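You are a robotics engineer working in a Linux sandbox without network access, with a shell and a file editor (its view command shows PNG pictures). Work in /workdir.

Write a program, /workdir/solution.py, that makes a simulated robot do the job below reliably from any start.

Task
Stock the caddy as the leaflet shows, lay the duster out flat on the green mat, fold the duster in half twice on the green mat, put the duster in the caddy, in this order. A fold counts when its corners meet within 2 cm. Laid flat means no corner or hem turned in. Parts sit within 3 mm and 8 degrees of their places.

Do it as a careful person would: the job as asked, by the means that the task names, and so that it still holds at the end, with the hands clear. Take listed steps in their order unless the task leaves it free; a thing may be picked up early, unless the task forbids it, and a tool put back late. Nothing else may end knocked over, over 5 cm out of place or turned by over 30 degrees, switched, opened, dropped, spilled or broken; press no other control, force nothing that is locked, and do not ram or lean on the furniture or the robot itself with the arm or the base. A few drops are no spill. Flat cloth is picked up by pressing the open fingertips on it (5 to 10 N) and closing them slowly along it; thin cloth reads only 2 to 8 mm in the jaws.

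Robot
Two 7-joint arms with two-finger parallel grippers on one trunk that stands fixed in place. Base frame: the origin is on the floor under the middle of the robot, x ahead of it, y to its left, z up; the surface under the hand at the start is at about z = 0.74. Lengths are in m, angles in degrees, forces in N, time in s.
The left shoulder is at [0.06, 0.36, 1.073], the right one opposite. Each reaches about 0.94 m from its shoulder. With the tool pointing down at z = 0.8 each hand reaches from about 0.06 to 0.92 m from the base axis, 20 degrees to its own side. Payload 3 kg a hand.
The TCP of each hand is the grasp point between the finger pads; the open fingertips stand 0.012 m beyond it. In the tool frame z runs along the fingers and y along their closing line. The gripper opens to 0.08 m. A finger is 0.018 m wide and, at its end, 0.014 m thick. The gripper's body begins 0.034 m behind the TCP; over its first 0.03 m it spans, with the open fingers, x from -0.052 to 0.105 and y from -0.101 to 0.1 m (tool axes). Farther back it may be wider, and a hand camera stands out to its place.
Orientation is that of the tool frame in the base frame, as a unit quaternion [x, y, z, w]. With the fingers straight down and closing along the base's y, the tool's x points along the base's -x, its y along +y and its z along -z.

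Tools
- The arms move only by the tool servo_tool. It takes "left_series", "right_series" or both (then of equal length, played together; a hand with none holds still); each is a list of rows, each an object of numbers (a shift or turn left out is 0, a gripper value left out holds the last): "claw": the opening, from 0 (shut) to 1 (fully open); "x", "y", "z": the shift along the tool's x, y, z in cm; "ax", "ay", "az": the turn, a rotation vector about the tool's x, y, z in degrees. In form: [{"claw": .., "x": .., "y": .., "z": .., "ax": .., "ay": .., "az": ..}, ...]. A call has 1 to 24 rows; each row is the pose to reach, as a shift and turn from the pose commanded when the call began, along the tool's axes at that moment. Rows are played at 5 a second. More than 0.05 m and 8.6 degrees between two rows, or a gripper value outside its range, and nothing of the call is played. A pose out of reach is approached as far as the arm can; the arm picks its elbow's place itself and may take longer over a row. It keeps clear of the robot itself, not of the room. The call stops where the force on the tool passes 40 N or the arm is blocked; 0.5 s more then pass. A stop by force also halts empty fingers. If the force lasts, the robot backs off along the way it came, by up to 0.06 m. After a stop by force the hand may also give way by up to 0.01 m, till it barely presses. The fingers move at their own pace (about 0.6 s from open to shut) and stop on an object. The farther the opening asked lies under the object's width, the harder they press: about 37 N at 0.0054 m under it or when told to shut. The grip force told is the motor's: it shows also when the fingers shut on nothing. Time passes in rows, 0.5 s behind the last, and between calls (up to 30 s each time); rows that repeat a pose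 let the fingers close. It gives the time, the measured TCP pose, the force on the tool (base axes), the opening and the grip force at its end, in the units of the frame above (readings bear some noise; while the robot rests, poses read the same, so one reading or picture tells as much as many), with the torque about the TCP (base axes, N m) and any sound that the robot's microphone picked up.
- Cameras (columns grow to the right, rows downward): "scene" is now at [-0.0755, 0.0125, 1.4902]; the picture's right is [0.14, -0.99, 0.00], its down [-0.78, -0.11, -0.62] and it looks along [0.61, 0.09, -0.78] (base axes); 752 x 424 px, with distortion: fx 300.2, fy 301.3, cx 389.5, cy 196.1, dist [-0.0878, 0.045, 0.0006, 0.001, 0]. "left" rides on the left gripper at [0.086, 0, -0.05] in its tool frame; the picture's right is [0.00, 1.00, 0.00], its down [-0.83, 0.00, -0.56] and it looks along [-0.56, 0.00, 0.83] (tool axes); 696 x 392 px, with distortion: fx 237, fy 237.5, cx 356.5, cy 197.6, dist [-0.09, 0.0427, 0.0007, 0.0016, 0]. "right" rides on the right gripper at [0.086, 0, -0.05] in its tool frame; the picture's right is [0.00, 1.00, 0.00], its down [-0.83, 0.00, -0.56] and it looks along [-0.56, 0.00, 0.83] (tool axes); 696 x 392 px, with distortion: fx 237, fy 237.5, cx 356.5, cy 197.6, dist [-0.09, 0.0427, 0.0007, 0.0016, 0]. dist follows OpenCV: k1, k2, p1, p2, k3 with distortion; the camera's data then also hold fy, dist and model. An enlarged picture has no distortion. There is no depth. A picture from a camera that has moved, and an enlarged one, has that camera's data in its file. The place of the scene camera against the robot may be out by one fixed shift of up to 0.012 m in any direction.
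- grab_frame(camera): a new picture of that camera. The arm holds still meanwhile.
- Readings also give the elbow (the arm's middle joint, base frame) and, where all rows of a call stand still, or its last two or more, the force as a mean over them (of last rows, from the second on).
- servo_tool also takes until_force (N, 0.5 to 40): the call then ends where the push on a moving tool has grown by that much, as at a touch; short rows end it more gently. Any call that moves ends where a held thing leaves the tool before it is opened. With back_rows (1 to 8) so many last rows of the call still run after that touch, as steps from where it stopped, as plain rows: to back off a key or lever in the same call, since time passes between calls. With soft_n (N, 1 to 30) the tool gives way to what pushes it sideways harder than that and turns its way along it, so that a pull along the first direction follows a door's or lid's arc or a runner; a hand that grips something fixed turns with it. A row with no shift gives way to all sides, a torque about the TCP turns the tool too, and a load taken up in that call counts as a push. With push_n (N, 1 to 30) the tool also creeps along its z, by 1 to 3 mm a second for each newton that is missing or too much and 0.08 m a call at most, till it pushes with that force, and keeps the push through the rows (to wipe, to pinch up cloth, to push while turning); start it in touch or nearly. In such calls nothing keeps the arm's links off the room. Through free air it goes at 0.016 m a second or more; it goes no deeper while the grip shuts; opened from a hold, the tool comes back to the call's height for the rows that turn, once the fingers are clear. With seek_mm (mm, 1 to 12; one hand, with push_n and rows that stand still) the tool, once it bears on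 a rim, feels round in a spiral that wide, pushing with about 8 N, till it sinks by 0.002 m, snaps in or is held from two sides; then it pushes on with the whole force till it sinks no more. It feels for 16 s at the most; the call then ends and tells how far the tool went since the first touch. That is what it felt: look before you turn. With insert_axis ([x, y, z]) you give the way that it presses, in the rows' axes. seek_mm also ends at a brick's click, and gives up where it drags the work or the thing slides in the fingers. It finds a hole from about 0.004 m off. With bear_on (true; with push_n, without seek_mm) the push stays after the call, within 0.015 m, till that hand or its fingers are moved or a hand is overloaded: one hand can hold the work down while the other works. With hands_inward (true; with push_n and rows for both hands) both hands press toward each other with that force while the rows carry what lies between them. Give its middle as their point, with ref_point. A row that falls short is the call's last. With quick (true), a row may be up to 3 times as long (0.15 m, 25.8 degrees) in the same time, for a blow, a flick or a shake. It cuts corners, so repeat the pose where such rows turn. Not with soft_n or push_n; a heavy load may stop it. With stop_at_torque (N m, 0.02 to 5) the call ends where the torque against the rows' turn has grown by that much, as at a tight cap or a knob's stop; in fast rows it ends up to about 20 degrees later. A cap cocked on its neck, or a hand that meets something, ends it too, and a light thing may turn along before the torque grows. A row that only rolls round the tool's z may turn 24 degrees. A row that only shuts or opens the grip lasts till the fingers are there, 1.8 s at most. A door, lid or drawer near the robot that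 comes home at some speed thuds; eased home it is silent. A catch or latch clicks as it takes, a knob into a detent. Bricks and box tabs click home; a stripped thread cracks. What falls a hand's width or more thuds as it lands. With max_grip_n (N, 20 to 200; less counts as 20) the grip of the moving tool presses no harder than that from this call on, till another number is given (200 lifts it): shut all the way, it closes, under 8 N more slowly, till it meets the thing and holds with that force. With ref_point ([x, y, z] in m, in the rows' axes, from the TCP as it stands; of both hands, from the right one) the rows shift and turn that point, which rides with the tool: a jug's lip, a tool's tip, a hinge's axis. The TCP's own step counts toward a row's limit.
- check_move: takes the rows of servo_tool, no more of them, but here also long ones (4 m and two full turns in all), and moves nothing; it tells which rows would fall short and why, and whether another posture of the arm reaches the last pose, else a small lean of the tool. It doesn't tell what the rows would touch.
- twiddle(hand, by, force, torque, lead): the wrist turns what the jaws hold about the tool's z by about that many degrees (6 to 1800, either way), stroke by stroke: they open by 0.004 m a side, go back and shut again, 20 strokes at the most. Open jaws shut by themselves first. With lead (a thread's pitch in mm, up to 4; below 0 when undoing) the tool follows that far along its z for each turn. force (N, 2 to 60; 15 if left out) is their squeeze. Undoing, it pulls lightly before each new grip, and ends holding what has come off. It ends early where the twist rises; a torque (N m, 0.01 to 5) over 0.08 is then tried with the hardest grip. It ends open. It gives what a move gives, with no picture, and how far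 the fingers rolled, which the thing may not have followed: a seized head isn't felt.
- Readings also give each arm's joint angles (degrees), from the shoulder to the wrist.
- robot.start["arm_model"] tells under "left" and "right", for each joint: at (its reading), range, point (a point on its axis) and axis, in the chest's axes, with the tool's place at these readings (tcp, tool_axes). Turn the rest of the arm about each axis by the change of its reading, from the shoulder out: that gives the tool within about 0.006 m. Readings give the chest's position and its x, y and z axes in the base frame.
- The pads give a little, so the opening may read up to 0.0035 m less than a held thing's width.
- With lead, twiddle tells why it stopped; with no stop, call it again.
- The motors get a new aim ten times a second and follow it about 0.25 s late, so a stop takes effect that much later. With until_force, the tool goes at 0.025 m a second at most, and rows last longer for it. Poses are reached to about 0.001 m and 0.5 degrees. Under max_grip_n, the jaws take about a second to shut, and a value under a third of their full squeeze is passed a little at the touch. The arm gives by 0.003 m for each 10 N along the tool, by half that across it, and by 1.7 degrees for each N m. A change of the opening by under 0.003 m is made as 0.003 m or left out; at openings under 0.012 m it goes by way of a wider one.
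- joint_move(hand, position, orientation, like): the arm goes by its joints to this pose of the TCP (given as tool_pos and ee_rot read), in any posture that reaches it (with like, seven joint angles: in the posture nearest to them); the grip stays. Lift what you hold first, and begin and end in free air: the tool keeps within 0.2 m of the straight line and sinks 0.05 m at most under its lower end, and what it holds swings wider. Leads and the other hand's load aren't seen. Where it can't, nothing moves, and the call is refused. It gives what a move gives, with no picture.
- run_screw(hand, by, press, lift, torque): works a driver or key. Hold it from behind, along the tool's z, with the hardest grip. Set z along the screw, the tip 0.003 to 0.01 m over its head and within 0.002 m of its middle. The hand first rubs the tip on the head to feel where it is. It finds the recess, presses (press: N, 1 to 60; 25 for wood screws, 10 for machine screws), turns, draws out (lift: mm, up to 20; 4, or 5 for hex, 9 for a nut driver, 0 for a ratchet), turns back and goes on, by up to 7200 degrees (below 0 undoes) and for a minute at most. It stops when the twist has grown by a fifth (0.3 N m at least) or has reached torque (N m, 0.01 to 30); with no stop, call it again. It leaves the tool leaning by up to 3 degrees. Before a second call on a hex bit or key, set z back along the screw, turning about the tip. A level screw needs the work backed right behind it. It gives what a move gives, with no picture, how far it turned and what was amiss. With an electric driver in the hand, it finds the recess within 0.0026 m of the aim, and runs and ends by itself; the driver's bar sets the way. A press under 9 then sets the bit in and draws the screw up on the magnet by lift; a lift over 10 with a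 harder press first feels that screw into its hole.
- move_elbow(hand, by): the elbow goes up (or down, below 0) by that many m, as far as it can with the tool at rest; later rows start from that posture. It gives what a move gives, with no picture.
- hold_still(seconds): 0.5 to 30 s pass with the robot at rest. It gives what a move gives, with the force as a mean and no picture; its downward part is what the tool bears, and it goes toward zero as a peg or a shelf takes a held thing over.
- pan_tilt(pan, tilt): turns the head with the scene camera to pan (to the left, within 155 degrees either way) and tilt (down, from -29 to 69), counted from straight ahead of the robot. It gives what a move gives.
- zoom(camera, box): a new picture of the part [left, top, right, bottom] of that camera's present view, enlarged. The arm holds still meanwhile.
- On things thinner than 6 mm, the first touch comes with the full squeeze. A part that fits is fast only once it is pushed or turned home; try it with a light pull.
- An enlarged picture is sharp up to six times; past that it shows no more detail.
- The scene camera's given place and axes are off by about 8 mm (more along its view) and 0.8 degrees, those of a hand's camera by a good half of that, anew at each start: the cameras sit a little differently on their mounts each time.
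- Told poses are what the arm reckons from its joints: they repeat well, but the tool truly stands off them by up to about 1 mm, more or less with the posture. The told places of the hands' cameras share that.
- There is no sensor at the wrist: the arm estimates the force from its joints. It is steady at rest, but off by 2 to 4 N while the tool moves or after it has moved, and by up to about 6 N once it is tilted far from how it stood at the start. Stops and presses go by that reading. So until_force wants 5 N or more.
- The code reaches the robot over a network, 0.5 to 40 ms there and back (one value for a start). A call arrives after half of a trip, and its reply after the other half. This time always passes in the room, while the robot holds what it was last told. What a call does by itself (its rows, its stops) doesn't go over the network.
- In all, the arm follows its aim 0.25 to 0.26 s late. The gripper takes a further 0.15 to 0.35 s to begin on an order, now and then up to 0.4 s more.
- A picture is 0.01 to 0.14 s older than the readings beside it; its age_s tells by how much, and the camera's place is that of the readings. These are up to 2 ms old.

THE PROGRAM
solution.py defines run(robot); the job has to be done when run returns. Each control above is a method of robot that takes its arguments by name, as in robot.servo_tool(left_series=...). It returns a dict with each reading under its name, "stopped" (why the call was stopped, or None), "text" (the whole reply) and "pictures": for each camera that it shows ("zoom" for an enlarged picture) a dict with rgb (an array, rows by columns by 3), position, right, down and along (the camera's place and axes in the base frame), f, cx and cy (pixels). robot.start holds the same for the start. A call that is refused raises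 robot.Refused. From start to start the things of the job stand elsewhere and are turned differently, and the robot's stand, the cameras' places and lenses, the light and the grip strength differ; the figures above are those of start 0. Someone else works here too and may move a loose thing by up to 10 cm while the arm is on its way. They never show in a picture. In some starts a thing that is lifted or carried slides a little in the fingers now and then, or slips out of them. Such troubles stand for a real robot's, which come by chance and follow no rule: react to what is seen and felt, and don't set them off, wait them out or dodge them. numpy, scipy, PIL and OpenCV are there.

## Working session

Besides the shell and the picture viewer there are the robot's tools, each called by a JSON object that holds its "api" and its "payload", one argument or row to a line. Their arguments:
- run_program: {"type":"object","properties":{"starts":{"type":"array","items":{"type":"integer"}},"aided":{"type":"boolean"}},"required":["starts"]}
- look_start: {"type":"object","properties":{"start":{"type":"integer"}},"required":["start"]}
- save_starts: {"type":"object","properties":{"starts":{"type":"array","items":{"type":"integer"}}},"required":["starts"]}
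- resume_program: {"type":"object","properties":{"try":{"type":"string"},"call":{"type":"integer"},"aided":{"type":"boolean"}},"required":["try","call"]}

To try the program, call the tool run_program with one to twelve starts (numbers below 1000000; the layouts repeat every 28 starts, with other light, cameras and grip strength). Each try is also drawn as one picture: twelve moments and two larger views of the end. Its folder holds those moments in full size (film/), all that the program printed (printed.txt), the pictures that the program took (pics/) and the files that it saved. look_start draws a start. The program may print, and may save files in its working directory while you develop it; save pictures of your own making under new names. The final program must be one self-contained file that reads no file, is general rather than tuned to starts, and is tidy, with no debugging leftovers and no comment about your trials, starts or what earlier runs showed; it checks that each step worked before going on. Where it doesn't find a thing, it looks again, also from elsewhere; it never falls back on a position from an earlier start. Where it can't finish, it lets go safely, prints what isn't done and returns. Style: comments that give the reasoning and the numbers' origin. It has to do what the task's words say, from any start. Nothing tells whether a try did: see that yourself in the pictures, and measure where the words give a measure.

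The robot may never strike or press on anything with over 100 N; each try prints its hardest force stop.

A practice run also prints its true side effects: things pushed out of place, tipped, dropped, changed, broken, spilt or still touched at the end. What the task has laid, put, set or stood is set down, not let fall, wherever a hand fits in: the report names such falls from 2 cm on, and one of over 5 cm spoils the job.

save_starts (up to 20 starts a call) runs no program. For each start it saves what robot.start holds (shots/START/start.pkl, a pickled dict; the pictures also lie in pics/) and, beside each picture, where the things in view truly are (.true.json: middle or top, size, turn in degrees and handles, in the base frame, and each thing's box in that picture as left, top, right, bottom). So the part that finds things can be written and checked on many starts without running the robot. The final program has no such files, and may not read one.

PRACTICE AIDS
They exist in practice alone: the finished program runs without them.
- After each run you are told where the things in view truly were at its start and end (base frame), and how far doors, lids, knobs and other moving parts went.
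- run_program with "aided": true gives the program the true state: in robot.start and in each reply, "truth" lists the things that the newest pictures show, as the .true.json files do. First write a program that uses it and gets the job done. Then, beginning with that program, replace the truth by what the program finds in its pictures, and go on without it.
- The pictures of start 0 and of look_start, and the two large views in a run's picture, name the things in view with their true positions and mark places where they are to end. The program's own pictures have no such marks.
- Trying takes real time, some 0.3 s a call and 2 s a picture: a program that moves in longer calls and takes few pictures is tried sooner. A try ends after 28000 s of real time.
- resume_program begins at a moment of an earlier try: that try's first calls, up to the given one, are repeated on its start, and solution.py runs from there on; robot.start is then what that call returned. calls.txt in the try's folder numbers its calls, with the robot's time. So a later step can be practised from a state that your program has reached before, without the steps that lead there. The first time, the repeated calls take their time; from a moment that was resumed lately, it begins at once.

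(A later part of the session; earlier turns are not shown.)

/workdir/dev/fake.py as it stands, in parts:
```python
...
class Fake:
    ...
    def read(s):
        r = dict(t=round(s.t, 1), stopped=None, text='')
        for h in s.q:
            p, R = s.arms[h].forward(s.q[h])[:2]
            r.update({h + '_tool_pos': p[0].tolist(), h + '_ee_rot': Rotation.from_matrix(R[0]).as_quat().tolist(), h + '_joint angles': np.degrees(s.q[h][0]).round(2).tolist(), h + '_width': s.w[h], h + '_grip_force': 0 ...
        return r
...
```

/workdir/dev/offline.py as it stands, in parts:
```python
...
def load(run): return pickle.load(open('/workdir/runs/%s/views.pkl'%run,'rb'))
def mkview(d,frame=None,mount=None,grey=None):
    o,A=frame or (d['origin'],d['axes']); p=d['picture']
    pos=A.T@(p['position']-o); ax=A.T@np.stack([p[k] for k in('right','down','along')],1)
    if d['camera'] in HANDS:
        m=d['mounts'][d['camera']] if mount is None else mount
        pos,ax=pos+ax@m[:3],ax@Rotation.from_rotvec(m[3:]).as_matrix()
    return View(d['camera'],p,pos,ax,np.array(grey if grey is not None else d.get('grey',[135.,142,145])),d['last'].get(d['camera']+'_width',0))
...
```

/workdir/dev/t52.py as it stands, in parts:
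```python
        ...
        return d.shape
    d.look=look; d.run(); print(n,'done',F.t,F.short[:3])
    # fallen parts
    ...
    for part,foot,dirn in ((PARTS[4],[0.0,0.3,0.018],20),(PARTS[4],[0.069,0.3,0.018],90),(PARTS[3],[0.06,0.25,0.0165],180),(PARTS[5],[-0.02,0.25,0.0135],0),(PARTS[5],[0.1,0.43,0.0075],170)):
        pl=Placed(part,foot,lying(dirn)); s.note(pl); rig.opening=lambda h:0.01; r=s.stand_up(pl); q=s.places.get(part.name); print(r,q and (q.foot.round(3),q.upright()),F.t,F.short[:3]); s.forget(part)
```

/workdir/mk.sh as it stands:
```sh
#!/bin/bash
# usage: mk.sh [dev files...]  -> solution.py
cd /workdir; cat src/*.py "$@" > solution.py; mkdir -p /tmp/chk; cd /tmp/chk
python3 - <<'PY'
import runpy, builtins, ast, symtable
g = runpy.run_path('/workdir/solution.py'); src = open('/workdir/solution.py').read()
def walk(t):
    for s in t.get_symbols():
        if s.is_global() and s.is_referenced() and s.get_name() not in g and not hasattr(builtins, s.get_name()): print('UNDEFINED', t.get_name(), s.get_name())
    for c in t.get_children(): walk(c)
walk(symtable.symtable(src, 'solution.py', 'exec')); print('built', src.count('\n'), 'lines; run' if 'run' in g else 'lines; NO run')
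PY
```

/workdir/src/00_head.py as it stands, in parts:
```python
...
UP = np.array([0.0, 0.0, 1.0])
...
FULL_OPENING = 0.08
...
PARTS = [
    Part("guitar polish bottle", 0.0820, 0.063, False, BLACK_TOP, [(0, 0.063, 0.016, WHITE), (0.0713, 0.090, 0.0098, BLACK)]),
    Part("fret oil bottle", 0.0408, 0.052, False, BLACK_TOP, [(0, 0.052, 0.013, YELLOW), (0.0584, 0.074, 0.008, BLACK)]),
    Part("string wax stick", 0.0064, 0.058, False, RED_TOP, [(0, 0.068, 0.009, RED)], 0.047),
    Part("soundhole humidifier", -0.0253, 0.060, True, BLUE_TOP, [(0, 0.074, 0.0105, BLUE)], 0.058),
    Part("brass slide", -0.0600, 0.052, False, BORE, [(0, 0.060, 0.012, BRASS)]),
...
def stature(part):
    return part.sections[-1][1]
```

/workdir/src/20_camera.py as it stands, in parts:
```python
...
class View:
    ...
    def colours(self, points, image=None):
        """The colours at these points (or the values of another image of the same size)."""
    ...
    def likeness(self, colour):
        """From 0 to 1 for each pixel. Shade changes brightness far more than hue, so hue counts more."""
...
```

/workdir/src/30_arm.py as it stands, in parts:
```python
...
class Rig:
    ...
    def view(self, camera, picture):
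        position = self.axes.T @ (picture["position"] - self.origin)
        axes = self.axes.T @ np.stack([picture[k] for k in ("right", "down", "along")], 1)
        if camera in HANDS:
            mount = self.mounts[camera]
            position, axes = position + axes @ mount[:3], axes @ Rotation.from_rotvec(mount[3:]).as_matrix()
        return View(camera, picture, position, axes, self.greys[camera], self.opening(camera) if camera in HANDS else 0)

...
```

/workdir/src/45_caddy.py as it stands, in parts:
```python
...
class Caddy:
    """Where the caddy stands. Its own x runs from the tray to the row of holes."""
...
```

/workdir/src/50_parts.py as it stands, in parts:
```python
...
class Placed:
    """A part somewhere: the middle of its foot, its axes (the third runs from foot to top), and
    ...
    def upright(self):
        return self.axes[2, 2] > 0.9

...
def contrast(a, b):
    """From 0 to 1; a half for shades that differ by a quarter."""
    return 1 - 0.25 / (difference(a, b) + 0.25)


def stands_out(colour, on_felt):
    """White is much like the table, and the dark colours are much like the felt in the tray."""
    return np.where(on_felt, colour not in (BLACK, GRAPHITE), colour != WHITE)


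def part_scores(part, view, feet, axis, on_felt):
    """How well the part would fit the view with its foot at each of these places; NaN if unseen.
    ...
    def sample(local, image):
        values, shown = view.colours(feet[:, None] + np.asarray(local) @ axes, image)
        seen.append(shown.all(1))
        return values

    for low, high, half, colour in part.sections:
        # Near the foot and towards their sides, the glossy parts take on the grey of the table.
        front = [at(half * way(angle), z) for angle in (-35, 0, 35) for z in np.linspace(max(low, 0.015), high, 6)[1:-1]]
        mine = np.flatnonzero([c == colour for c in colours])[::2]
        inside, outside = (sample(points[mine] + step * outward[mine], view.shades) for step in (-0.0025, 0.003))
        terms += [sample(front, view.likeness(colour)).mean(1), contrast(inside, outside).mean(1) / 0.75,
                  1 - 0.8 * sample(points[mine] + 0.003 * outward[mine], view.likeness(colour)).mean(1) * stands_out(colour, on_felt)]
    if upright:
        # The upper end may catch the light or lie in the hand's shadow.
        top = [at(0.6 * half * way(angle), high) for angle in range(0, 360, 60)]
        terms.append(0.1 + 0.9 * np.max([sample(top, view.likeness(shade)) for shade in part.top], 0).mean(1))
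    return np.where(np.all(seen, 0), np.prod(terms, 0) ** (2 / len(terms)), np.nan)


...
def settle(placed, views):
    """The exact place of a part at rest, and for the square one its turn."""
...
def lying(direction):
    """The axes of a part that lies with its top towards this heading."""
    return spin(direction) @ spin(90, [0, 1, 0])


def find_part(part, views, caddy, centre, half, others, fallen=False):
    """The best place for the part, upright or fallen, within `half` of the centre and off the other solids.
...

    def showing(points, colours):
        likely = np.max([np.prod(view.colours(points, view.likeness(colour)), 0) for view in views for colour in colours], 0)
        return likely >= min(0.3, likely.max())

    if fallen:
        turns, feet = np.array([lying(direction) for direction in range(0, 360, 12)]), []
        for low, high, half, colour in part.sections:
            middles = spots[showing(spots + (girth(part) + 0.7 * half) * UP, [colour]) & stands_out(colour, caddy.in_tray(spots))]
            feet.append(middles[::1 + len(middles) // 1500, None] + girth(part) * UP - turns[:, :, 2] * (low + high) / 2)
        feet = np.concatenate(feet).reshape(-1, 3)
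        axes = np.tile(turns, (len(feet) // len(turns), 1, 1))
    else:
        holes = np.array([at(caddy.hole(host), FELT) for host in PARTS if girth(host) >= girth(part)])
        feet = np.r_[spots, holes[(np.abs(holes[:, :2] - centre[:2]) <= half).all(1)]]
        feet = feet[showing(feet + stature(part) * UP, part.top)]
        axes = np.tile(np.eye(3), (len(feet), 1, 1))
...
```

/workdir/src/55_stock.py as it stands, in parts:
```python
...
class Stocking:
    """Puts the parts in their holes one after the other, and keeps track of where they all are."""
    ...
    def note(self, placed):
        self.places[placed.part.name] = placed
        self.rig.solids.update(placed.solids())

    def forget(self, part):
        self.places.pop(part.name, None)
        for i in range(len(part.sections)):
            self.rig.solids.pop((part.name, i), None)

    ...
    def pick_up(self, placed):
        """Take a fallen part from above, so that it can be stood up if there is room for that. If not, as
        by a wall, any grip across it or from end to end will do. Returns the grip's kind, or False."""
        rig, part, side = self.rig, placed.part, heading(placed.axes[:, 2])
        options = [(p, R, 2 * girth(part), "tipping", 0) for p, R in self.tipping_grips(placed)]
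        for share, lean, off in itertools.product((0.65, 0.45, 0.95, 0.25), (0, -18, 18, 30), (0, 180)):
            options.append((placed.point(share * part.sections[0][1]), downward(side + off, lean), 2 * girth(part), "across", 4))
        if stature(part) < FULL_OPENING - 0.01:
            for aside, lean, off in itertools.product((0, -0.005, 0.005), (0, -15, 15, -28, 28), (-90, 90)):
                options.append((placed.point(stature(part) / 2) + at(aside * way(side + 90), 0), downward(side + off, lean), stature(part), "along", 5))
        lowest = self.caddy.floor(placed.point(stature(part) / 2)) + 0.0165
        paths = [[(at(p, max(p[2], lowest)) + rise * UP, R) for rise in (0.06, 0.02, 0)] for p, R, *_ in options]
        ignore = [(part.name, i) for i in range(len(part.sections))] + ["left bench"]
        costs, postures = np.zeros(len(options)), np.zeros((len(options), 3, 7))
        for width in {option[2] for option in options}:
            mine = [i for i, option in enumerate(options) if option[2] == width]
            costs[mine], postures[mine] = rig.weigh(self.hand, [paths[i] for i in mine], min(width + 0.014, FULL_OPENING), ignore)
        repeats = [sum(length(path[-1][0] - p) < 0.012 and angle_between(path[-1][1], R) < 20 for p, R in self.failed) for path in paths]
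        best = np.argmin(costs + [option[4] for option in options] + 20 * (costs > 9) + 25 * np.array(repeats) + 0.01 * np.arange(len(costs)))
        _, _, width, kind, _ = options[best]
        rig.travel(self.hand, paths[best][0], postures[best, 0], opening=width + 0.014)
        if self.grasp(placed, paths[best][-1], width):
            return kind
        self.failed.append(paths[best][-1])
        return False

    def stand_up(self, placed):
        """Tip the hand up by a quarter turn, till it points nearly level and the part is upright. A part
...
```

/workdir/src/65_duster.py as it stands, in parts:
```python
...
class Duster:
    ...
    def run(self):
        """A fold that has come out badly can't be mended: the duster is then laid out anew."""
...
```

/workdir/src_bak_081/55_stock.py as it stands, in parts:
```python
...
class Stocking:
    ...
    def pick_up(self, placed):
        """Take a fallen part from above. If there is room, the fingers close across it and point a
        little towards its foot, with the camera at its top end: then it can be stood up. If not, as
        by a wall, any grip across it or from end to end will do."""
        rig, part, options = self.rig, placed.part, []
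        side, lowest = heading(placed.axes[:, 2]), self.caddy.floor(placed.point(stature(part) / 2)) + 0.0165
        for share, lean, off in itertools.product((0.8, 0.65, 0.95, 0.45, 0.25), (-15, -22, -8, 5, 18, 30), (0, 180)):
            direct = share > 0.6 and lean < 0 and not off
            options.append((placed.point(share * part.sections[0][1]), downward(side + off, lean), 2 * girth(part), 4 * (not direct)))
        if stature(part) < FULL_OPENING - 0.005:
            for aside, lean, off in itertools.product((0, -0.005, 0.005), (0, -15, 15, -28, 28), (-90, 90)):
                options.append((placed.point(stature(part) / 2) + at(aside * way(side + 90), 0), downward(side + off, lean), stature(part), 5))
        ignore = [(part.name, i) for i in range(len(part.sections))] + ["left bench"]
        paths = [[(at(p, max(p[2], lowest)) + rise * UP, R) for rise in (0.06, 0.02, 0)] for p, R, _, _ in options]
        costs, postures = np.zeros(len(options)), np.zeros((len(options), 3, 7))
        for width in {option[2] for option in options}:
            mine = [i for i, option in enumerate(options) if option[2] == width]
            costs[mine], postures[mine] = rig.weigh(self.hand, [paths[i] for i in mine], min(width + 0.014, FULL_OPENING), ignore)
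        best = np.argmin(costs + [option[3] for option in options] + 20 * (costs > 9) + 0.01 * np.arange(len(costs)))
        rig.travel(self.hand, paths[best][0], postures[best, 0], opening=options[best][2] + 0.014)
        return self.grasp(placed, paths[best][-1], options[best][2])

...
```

```bash
cd /workdir; cat > dev/tb3.py <<'E'
exec(open('/workdir/dev/offline.py').read())
D=load('081_start53'); p=PARTS[5]
for i in (164,166,168,172,182):
    d=D[i]; v=mkview(d); t=[t for t in d['truth'] if t['name']==p.name][0]; c=(np.array(t['centre'])-d['origin'])@d['axes']+[.002,0,0]
    A=lying(-94); cap=c+0.021*A[:,2]; out=[]
    for h in (-94,-60,0,86,180):
        A=lying(h); foot=cap-0.048*A[:,2]
        s=part_scores(p,v,foot[None],A[:,2],np.array([True]))[0]; f=settle(Placed(p,foot,A),[v]); out.append('%d: %.2f x %.2f'%(h,s,f.score))
    print(i,out,(v.colours(c+[0,0,.007])[0]/v.grey).round(2),(v.colours(c+[0.025,0,-.007])[0]/v.grey).round(2),(v.colours(cap+[0,0,.004])[0]/v.grey).round(2))
E
python3 dev/tb3.py
```

```text
Traceback (most recent call last):
  File "/workdir/dev/tb3.py", line 9, in <module>
    print(i,out,(v.colours(c+[0,0,.007])[0]/v.grey).round(2),(v.colours(c+[0.025,0,-.007])[0]/v.grey).round(2),(v.colours(cap+[0,0,.004])[0]/v.grey).round(2))
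                 ~~~~~~~~~^^^^^^^^^^^^^^
  File "/workdir/solution.py", line 176, in colours
    values = np.stack([ndimage.map_coordinates(layers[..., i], [uv[..., 1], uv[..., 0]], order=1, mode="nearest")
                       ~~~~~~~~~~~~~~~~~~~~~~~^^^^^^^^^^^^^^^^^^^^^^^^^^^^^^^^^^^^^^^^^^^^^^^^^^^^^^^^^^^^^^^^^^^
RuntimeError: input and output rank must be > 0
```

```bash
cd /workdir; sed -i 's/v.colours(c+\[0,0,.007\])/v.colours([c+[0,0,.007]])/; s/v.colours(c+\[0.025,0,-.007\])/v.colours([c+[0.025,0,-.007]])/; s/v.colours(cap+\[0,0,.004\])/v.colours([cap+[0,0,.004]])/' dev/tb3.py; python3 dev/tb3.py
```

```text
164 ['-94: 0.53 x 0.91', '-60: 0.44 x 0.49', '0: 0.41 x 0.48', '86: nan x 0.56', '180: 0.57 x 0.47'] [[0.63 0.63 0.65]] [[0.47 0.46 0.46]] [[1.79 1.73 1.65]]
166 ['-94: 0.55 x 0.96', '-60: 0.50 x 0.61', '0: 0.37 x 0.40', '86: 0.66 x 0.73', '180: 0.71 x 0.68'] [[0.63 0.64 0.66]] [[0.46 0.45 0.45]] [[1.74 1.69 1.61]]
168 ['-94: 0.40 x 1.00', '-60: 0.38 x 0.62', '0: 0.37 x 0.54', '86: 0.57 x 0.61', '180: 0.57 x 0.73'] [[0.69 0.7  0.72]] [[0.48 0.47 0.48]] [[1.81 1.75 1.67]]
172 ['-94: nan x 0.66', '-60: 0.44 x 0.26', '0: 0.41 x 0.27', '86: 0.62 x 0.39', '180: nan x 0.37'] [[0.64 0.65 0.67]] [[0.5  0.48 0.49]] [[1.83 1.76 1.7 ]]
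182 ['-94: 0.46 x 0.59', '-60: 0.42 x 0.30', '0: 0.38 x 0.27', '86: nan x 0.40', '180: 0.49 x 0.28'] [[0.71 0.71 0.74]] [[0.53 0.52 0.53]] [[1.84 1.82 1.74]]
```

```bash
cd /workdir; python3 - <<'E'
def sub(path, a, b):
    s = open(path).read(); assert s.count(a) == 1, (path, a, s.count(a)); open(path, 'w').write(s.replace(a, b))
P = 'src/50_parts.py'
sub(P, '''        terms += [sample(front, view.likeness(colour)).mean(1), contrast(inside, outside).mean(1) / 0.75,
                  1 - 0.8 * sample(points[mine] + 0.003 * outward[mine], view.likeness(colour)).mean(1) * stands_out(colour, on_felt)]
''', '''        likeness = view.likeness(colour if upright else from_above(colour))
        terms += [sample(front, likeness).mean(1), contrast(inside, outside).mean(1) / 0.75,
                  1 - 0.8 * sample(points[mine] + 0.003 * outward[mine], likeness).mean(1) * stands_out(colour, on_felt)]
''')
sub(P, '''def stands_out(colour, on_felt):''', '''def from_above(colour):
    """A fallen part's side faces the lamps, and shows this much lighter."""
    return tuple(1.45 * value for value in colour)


def stands_out(colour, on_felt):''')
sub(P, "0.7 * half) * UP, [colour])", "0.7 * half) * UP, [from_above(colour)])")
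E
./mk.sh; python3 dev/tb2.py | cut -c5-
```

```text
UNDEFINED top side
UNDEFINED top x
UNDEFINED top y
built 2239 lines; run
start53 (164, 166, 168) score 0.61 [-1.   0.2 -0.5] [ 0.11 -0.99  0.  ] 5.1 s
start53 (174, 176, 178) score 0.67 [-0.5 -0.2 -0.5] [ 0.11 -0.99  0.  ] 5.0 s
start53 (172,) score 0.67 [-1.6  0.7 -0.5] [ 0.11 -0.99  0.  ] 0.6 s
start41 (206, 208, 210) score 0.47 [ 2.5  3.3 -0.5] [0.91 0.41 0.  ] 4.3 s
start41 (212, 214, 216) score 0.60 [ 0.9  2.3 -0.5] [0.9  0.44 0.  ] 4.7 s
start53 74 soundhole humidifier score 0.74 [ 0.2 -0.2  0.5] [-1.    0.03 -0.  ]
start53 76 soundhole humidifier score 0.75 [-0.8  3.   0.5] [-0.93  0.38 -0.  ]
start53 78 soundhole humidifier score 0.66 [ 0.  -0.1  0.5] [-0.74  0.67  0.  ]
start53 106 soundhole humidifier score 0.72 [0.1 0.6 0.5] [-0.46  0.89  0.  ]
start53 152 brass slide score 0.90 [ 0.1  0.  -0. ] [-0.65 -0.76  0.  ]
start53 172 graphite tube score 0.59 [-1.7  0.7 -0.5] [ 0.11 -0.99  0.  ]
start53 182 graphite tube score 0.50 [-1.5  0.7 -0.5] [ 0.11 -0.99  0.  ]
start53 184 graphite tube score 0.47 [-1.2  0.5 -0.5] [ 0.11 -0.99  0.  ]
start53 194 graphite tube score 0.48 [-1.8  0.9 -0.5] [ 0.11 -0.99  0.  ]
start53 196 graphite tube score 0.64 [-1.8  1.  -0.5] [ 0.11 -0.99  0.  ]
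start53 206 graphite tube score 0.45 [-1.4  0.3 -0.5] [ 0.11 -0.99  0.  ]
start53 208 graphite tube score 0.30 [-4.4 -0.1 -0.5] [ 0.25 -0.97  0.  ]
start53 218 graphite tube score 0.70 [-1.3  0.2  2.8] [ 0.12 -0.99  0.12]
start53 220 graphite tube score 0.63 [-1.6  0.9 -0.5] [ 0.11 -0.99  0.  ]
start53 230 graphite tube score 0.53 [-1.7  0.7 -0.5] [ 0.1  -0.99  0.  ]
start53 240 graphite tube score 0.48 [-1.8  0.6 -0.5] [ 0.11 -0.99  0.  ]
start53 242 graphite tube score 0.71 [-1.6  1.  -0.5] [ 0.11 -0.99  0.  ]
start53 252 graphite tube score 0.68 [-1.1  0.4  2.9] [ 0.12 -0.99  0.12]
start53 254 graphite tube score 0.29 [-4.5  0.8 -0.5] [ 0.25 -0.97  0.  ]
start41 58 fret oil bottle score 0.66 [ 0.3  0.6 -0. ] [-0.39 -0.92  0.  ]
start41 68 fret oil bottle score 0.63 [-0.3  1.  -0. ] [-0.39 -0.92  0.  ]
start41 78 fret oil bottle score 0.65 [ 0.7  1.4 -0. ] [-0.39 -0.92  0.  ]
start41 80 fret oil bottle score 0.64 [ 0.7  1.4 -0. ] [-0.39 -0.92  0.  ]
start41 90 fret oil bottle score 0.60 [-0.6  0.6 -0. ] [-0.39 -0.92  0.  ]
start41 100 fret oil bottle score 0.64 [-0.6  0.4 -0. ] [-0.39 -0.92  0.  ]
start41 110 fret oil bottle score 0.66 [ 0.5  0.3 -0. ] [-0.39 -0.92  0.  ]
start41 120 fret oil bottle score 0.66 [ 0.  1. -0.] [-0.39 -0.92  0.  ]
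start41 130 fret oil bottle score 0.67 [ 0.3  0.5 -0. ] [-0.39 -0.92  0.  ]
start41 132 fret oil bottle score 0.65 [-0.5  1.6 -0. ] [-0.67 -0.74  0.  ]
start41 160 soundhole humidifier score 0.76 [-0.2  0.1  0.5] [ 0.16 -0.99  0.  ]
start41 162 soundhole humidifier score 0.83 [0.9 2.1 0.5] [-0.78 -0.63 -0.  ]
start41 164 soundhole humidifier score 0.77 [0.9 2.3 0.5] [-0.78 -0.63 -0.  ]
start41 184 brass slide score 1.00 [ 0.7  1.8 -0. ] [-0.29 -0.96  0.  ]
start41 218 graphite tube score 0.00 [-22.  -30.   -0.5] [1. 0. 0.]
start41 220 graphite tube score 0.00 [-22.  -30.   -0.5] [1. 0. 0.]
start41 222 graphite tube score 0.00 [-22.  -30.   -0.5] [1. 0. 0.]
start41 224 graphite tube score 0.00 [-22.  -30.   -0.5] [1. 0. 0.]
start30 50 guitar polish bottle score 0.78 [ 1.7 -0.4 -0. ] [-0.7   0.71  0.  ]
start30 70 fret oil bottle score 0.85 [ 0.9  0.2 -0. ] [-0.65  0.76  0.  ]
start30 106 brass slide score 0.94 [ 1.5 -0.2 -0. ] [-0.08 -1.    0.  ]
start30 108 brass slide score 0.90 [ 1.4  0.8 -0. ] [0.91 0.42 0.  ]
start30 110 brass slide score 0.90 [ 1.1  1.2 -0. ] [0.91 0.42 0.  ]
```

```bash
cd /workdir; python3 - <<'E'
def sub(path, a, b):
    s = open(path).read(); assert s.count(a) == 1, (path, a, s.count(a)); open(path, 'w').write(s.replace(a, b))
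P = 'src/55_stock.py'
sub(P, "if stature(part) < FULL_OPENING - 0.01:", "if stature(part) < FULL_OPENING - 0.005:")
sub(P, 'stature(part), "along", 5))', 'stature(part), "along", 120 * stature(part)))')
E
cat > dev/tb4.py <<'E'
exec(open('/workdir/dev/offline.py').read())
import glob
for name in sorted(os.path.basename(d) for d in glob.glob('runs/%s_start*'%sys.argv[1])):
    D=load(name); V=[d for d in D if d['tag'].startswith('survey') and 'dist' not in d['picture']][:3]; out=[]
    for p in PARTS:
        views=[mkview(d) for d in V]; up=find_part(p,views,Caddy([.01,.306],0),*Stocking.FIELD,[])
        if up.score<0.6:
            f=find_part(p,views,Caddy([.01,.306],0),*Stocking.FIELD,[],True); out.append('%s %.2f/%.2f%s'%(p.name[:4],up.score,f.score,' !!%s'%f.foot.round(2) if f.score>1.15*up.score else ''))
    print(name,out,flush=True)
E
./mk.sh; (timeout 400 python3 dev/tb4.py 080 > /tmp/a.txt &  timeout 400 python3 dev/tb4.py 081 > /tmp/b.txt; wait); cat /tmp/a.txt /tmp/b.txt
```

```text
UNDEFINED top side
UNDEFINED top x
UNDEFINED top y
built 2239 lines; run
080_start10 ['guit 0.57/0.20', 'fret 0.54/0.21', 'bras 0.44/0.26']
080_start12 ['guit 0.60/0.17', 'bras 0.52/0.23']
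080_start13 ['guit 0.60/0.20', 'fret 0.60/0.20', 'bras 0.56/0.26']
080_start14 ['guit 0.46/0.22', 'fret 0.50/0.21', 'bras 0.43/0.27']
080_start16 []
080_start17 ['fret 0.43/0.17']
080_start18 ['fret 0.57/0.23', 'bras 0.49/0.34']
080_start21 ['guit 0.58/0.20', 'fret 0.48/0.21', 'bras 0.48/0.27']
080_start22 ['guit 0.54/0.19', 'bras 0.55/0.25']
080_start25 ['bras 0.45/0.30']
080_start6 ['guit 0.50/0.21', 'bras 0.48/0.32']
080_start8 ['guit 0.58/0.21', 'fret 0.52/0.18', 'bras 0.43/0.26']
081_start28 ['bras 0.50/0.30']
081_start30 ['guit 0.54/0.20', 'bras 0.58/0.22']
081_start31 []
081_start34 ['guit 0.59/0.20', 'bras 0.56/0.27']
081_start36 ['bras 0.46/0.26']
081_start38 ['fret 0.49/0.23', 'bras 0.44/0.28']
081_start40 []
081_start41 ['guit 0.58/0.23', 'bras 0.55/0.25']
081_start42 ['guit 0.51/0.22', 'fret 0.57/0.19', 'bras 0.47/0.29']
081_start44 ['guit 0.51/0.20']
081_start49 ['guit 0.58/0.20', 'fret 0.41/0.22', 'bras 0.48/0.28']
081_start53 ['guit 0.55/0.21', 'bras 0.46/0.28']
```

```bash
cd /workdir; cat > dev/variants.txt <<'E'
cap=1100, scap=600
cap=1100, scap=600
cloth=False, scap=1100, drop=["fret","humidifier","tube","wax"]
cap=1100, scap=600
cap=1100, scap=600
cap=1100, scap=600
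cap=1100, scap=600
cloth=False, scap=1100, drop=["guitar","humidifier","tube","slide"]
cap=1100, scap=600
cap=1100, scap=600
cap=1100, scap=600
cap=1100, scap=600
E
./mk.sh dev/dbg.py dev/k0.py dev/s5.py dev/w1.py dev/w2.py; sed -i '/S.DEV.update(trials/d' dev/t52.py; python3 dev/t52.py 7 2; grep -c . /tmp/log.txt; grep "plan fold\|no reach" /tmp/log.txt | cut -c1-200; rm -rf ctr/*
```

```text
UNDEFINED top side
UNDEFINED top x
UNDEFINED top y
UNDEFINED top p
built 2504 lines; run
7 done 228.09999999999664 []
True (array([0.075, 0.08 , 0.01 ]), np.False_) 259.09999999999525 []
True (array([ 0.094, -0.023,  0.01 ]), np.False_) 280.6999999999943 []
True (array([-0.006,  0.082,  0.002]), np.True_) 305.7999999999932 []
True (array([0.   , 0.08 , 0.005]), np.False_) 326.1999999999923 []
True (array([ 0.086, -0.023,  0.006]), np.False_) 350.29999999999126 []
2 done 209.9999999999975 []
True (array([-0.011,  0.09 ,  0.01 ]), np.False_) 228.79999999999671 []
True (array([ 0.095, -0.022,  0.01 ]), np.False_) 250.39999999999577 []
True (array([-0.005,  0.084,  0.002]), np.True_) 275.89999999999463 []
True (array([-0.   ,  0.08 ,  0.006]), np.False_) 296.09999999999377 []
True (array([ 0.086, -0.023,  0.006]), np.False_) 324.0999999999925 []
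74
        plan fold [(4, [1.0, -0.0], 0.1, 0.4), (12, [-1.0, -0.0], 0.1, 0.4), (6, [1.0, -0.0], 0.1, 0.8)]
        plan fold [(0, [-0.0, 1.0], 0.1, -2.0), (1, [-0.0, 1.0], 0.1, 1.8), (4, [-0.0, -1.0], 0.9, 5.8)]
        plan fold [(0, [0.0, 1.0], 1.8, 0.0), (1, [0.0, -1.0], 1.8, 1.8), (2, [-1.0, 0.0], 9.5, 3.9)]
        plan fold [(12, [-1.0, -0.0], 0.1, 0.4), (14, [-1.0, -0.0], 0.1, 0.8), (13, [-1.0, -0.0], 0.1, 2.0)]
        plan fold [(3, [-0.0, 1.0], 0.1, -2.0), (4, [-0.0, 1.0], 0.1, 1.8), (1, [-0.0, -1.0], 0.9, 5.8)]
        plan fold [(0, [0.0, 1.0], 1.8, 0.0), (1, [0.0, -1.0], 2.0, 1.8), (5, [-0.0, -1.0], 8.1, 4.8)]
```

```bash
cd /workdir; python3 - <<'E'
s=open('dev/t52.py').read()
s=s.replace("d.look=look; d.run(); print(n,'done',F.t,F.short[:3])","")
s=s[:s.index("        pl=Placed(part,foot")]+'''        pl=Placed(part,foot,lying(dirn)); s.note(pl); rig.opening=lambda h:0.01
        for k in range(4):
            r=s.stand_up(pl); pl=s.places.get(part.name)
            if pl.upright(): break
        print(part.name,k,pl.foot.round(3),F.short[:3]); s.forget(part)
'''
open('dev/t53.py','w').write(s)
E
python3 dev/t53.py 7 2 14 23
```

```text
brass slide 1 [ 0.009 -0.02   0.002] []
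brass slide 1 [ 0.095 -0.013  0.002] []
soundhole humidifier 0 [-0.006  0.082  0.002] []
graphite tube 1 [-0.078 -0.024  0.002] []
graphite tube 1 [-0.    -0.007  0.002] []
brass slide 1 [ 0.099 -0.02   0.002] []
brass slide 1 [ 0.093 -0.012  0.002] []
soundhole humidifier 0 [-0.005  0.084  0.002] []
graphite tube 1 [ 0.013 -0.02   0.002] []
graphite tube 1 [-0.008  0.09   0.002] []
brass slide 1 [ 0.009 -0.02   0.002] []
brass slide 1 [ 0.098 -0.019  0.002] []
soundhole humidifier 0 [0.068 0.089 0.002] [(124.7, 'left', 0.01), (124.9, 'left', 0.015), (125.1, 'left', 0.019)]
graphite tube 1 [ 0.013 -0.02   0.002] [(124.7, 'left', 0.01), (124.9, 'left', 0.015), (125.1, 'left', 0.019)]
graphite tube 1 [-0.011 -0.013  0.002] [(124.7, 'left', 0.01), (124.9, 'left', 0.015), (125.1, 'left', 0.019)]
brass slide 1 [0.098 0.083 0.002] []
brass slide 1 [ 0.098 -0.019  0.002] []
soundhole humidifier 0 [-0.003  0.085  0.002] []
graphite tube 1 [ 0.013 -0.02   0.002] []
graphite tube 1 [-0.008  0.09   0.002] []
```

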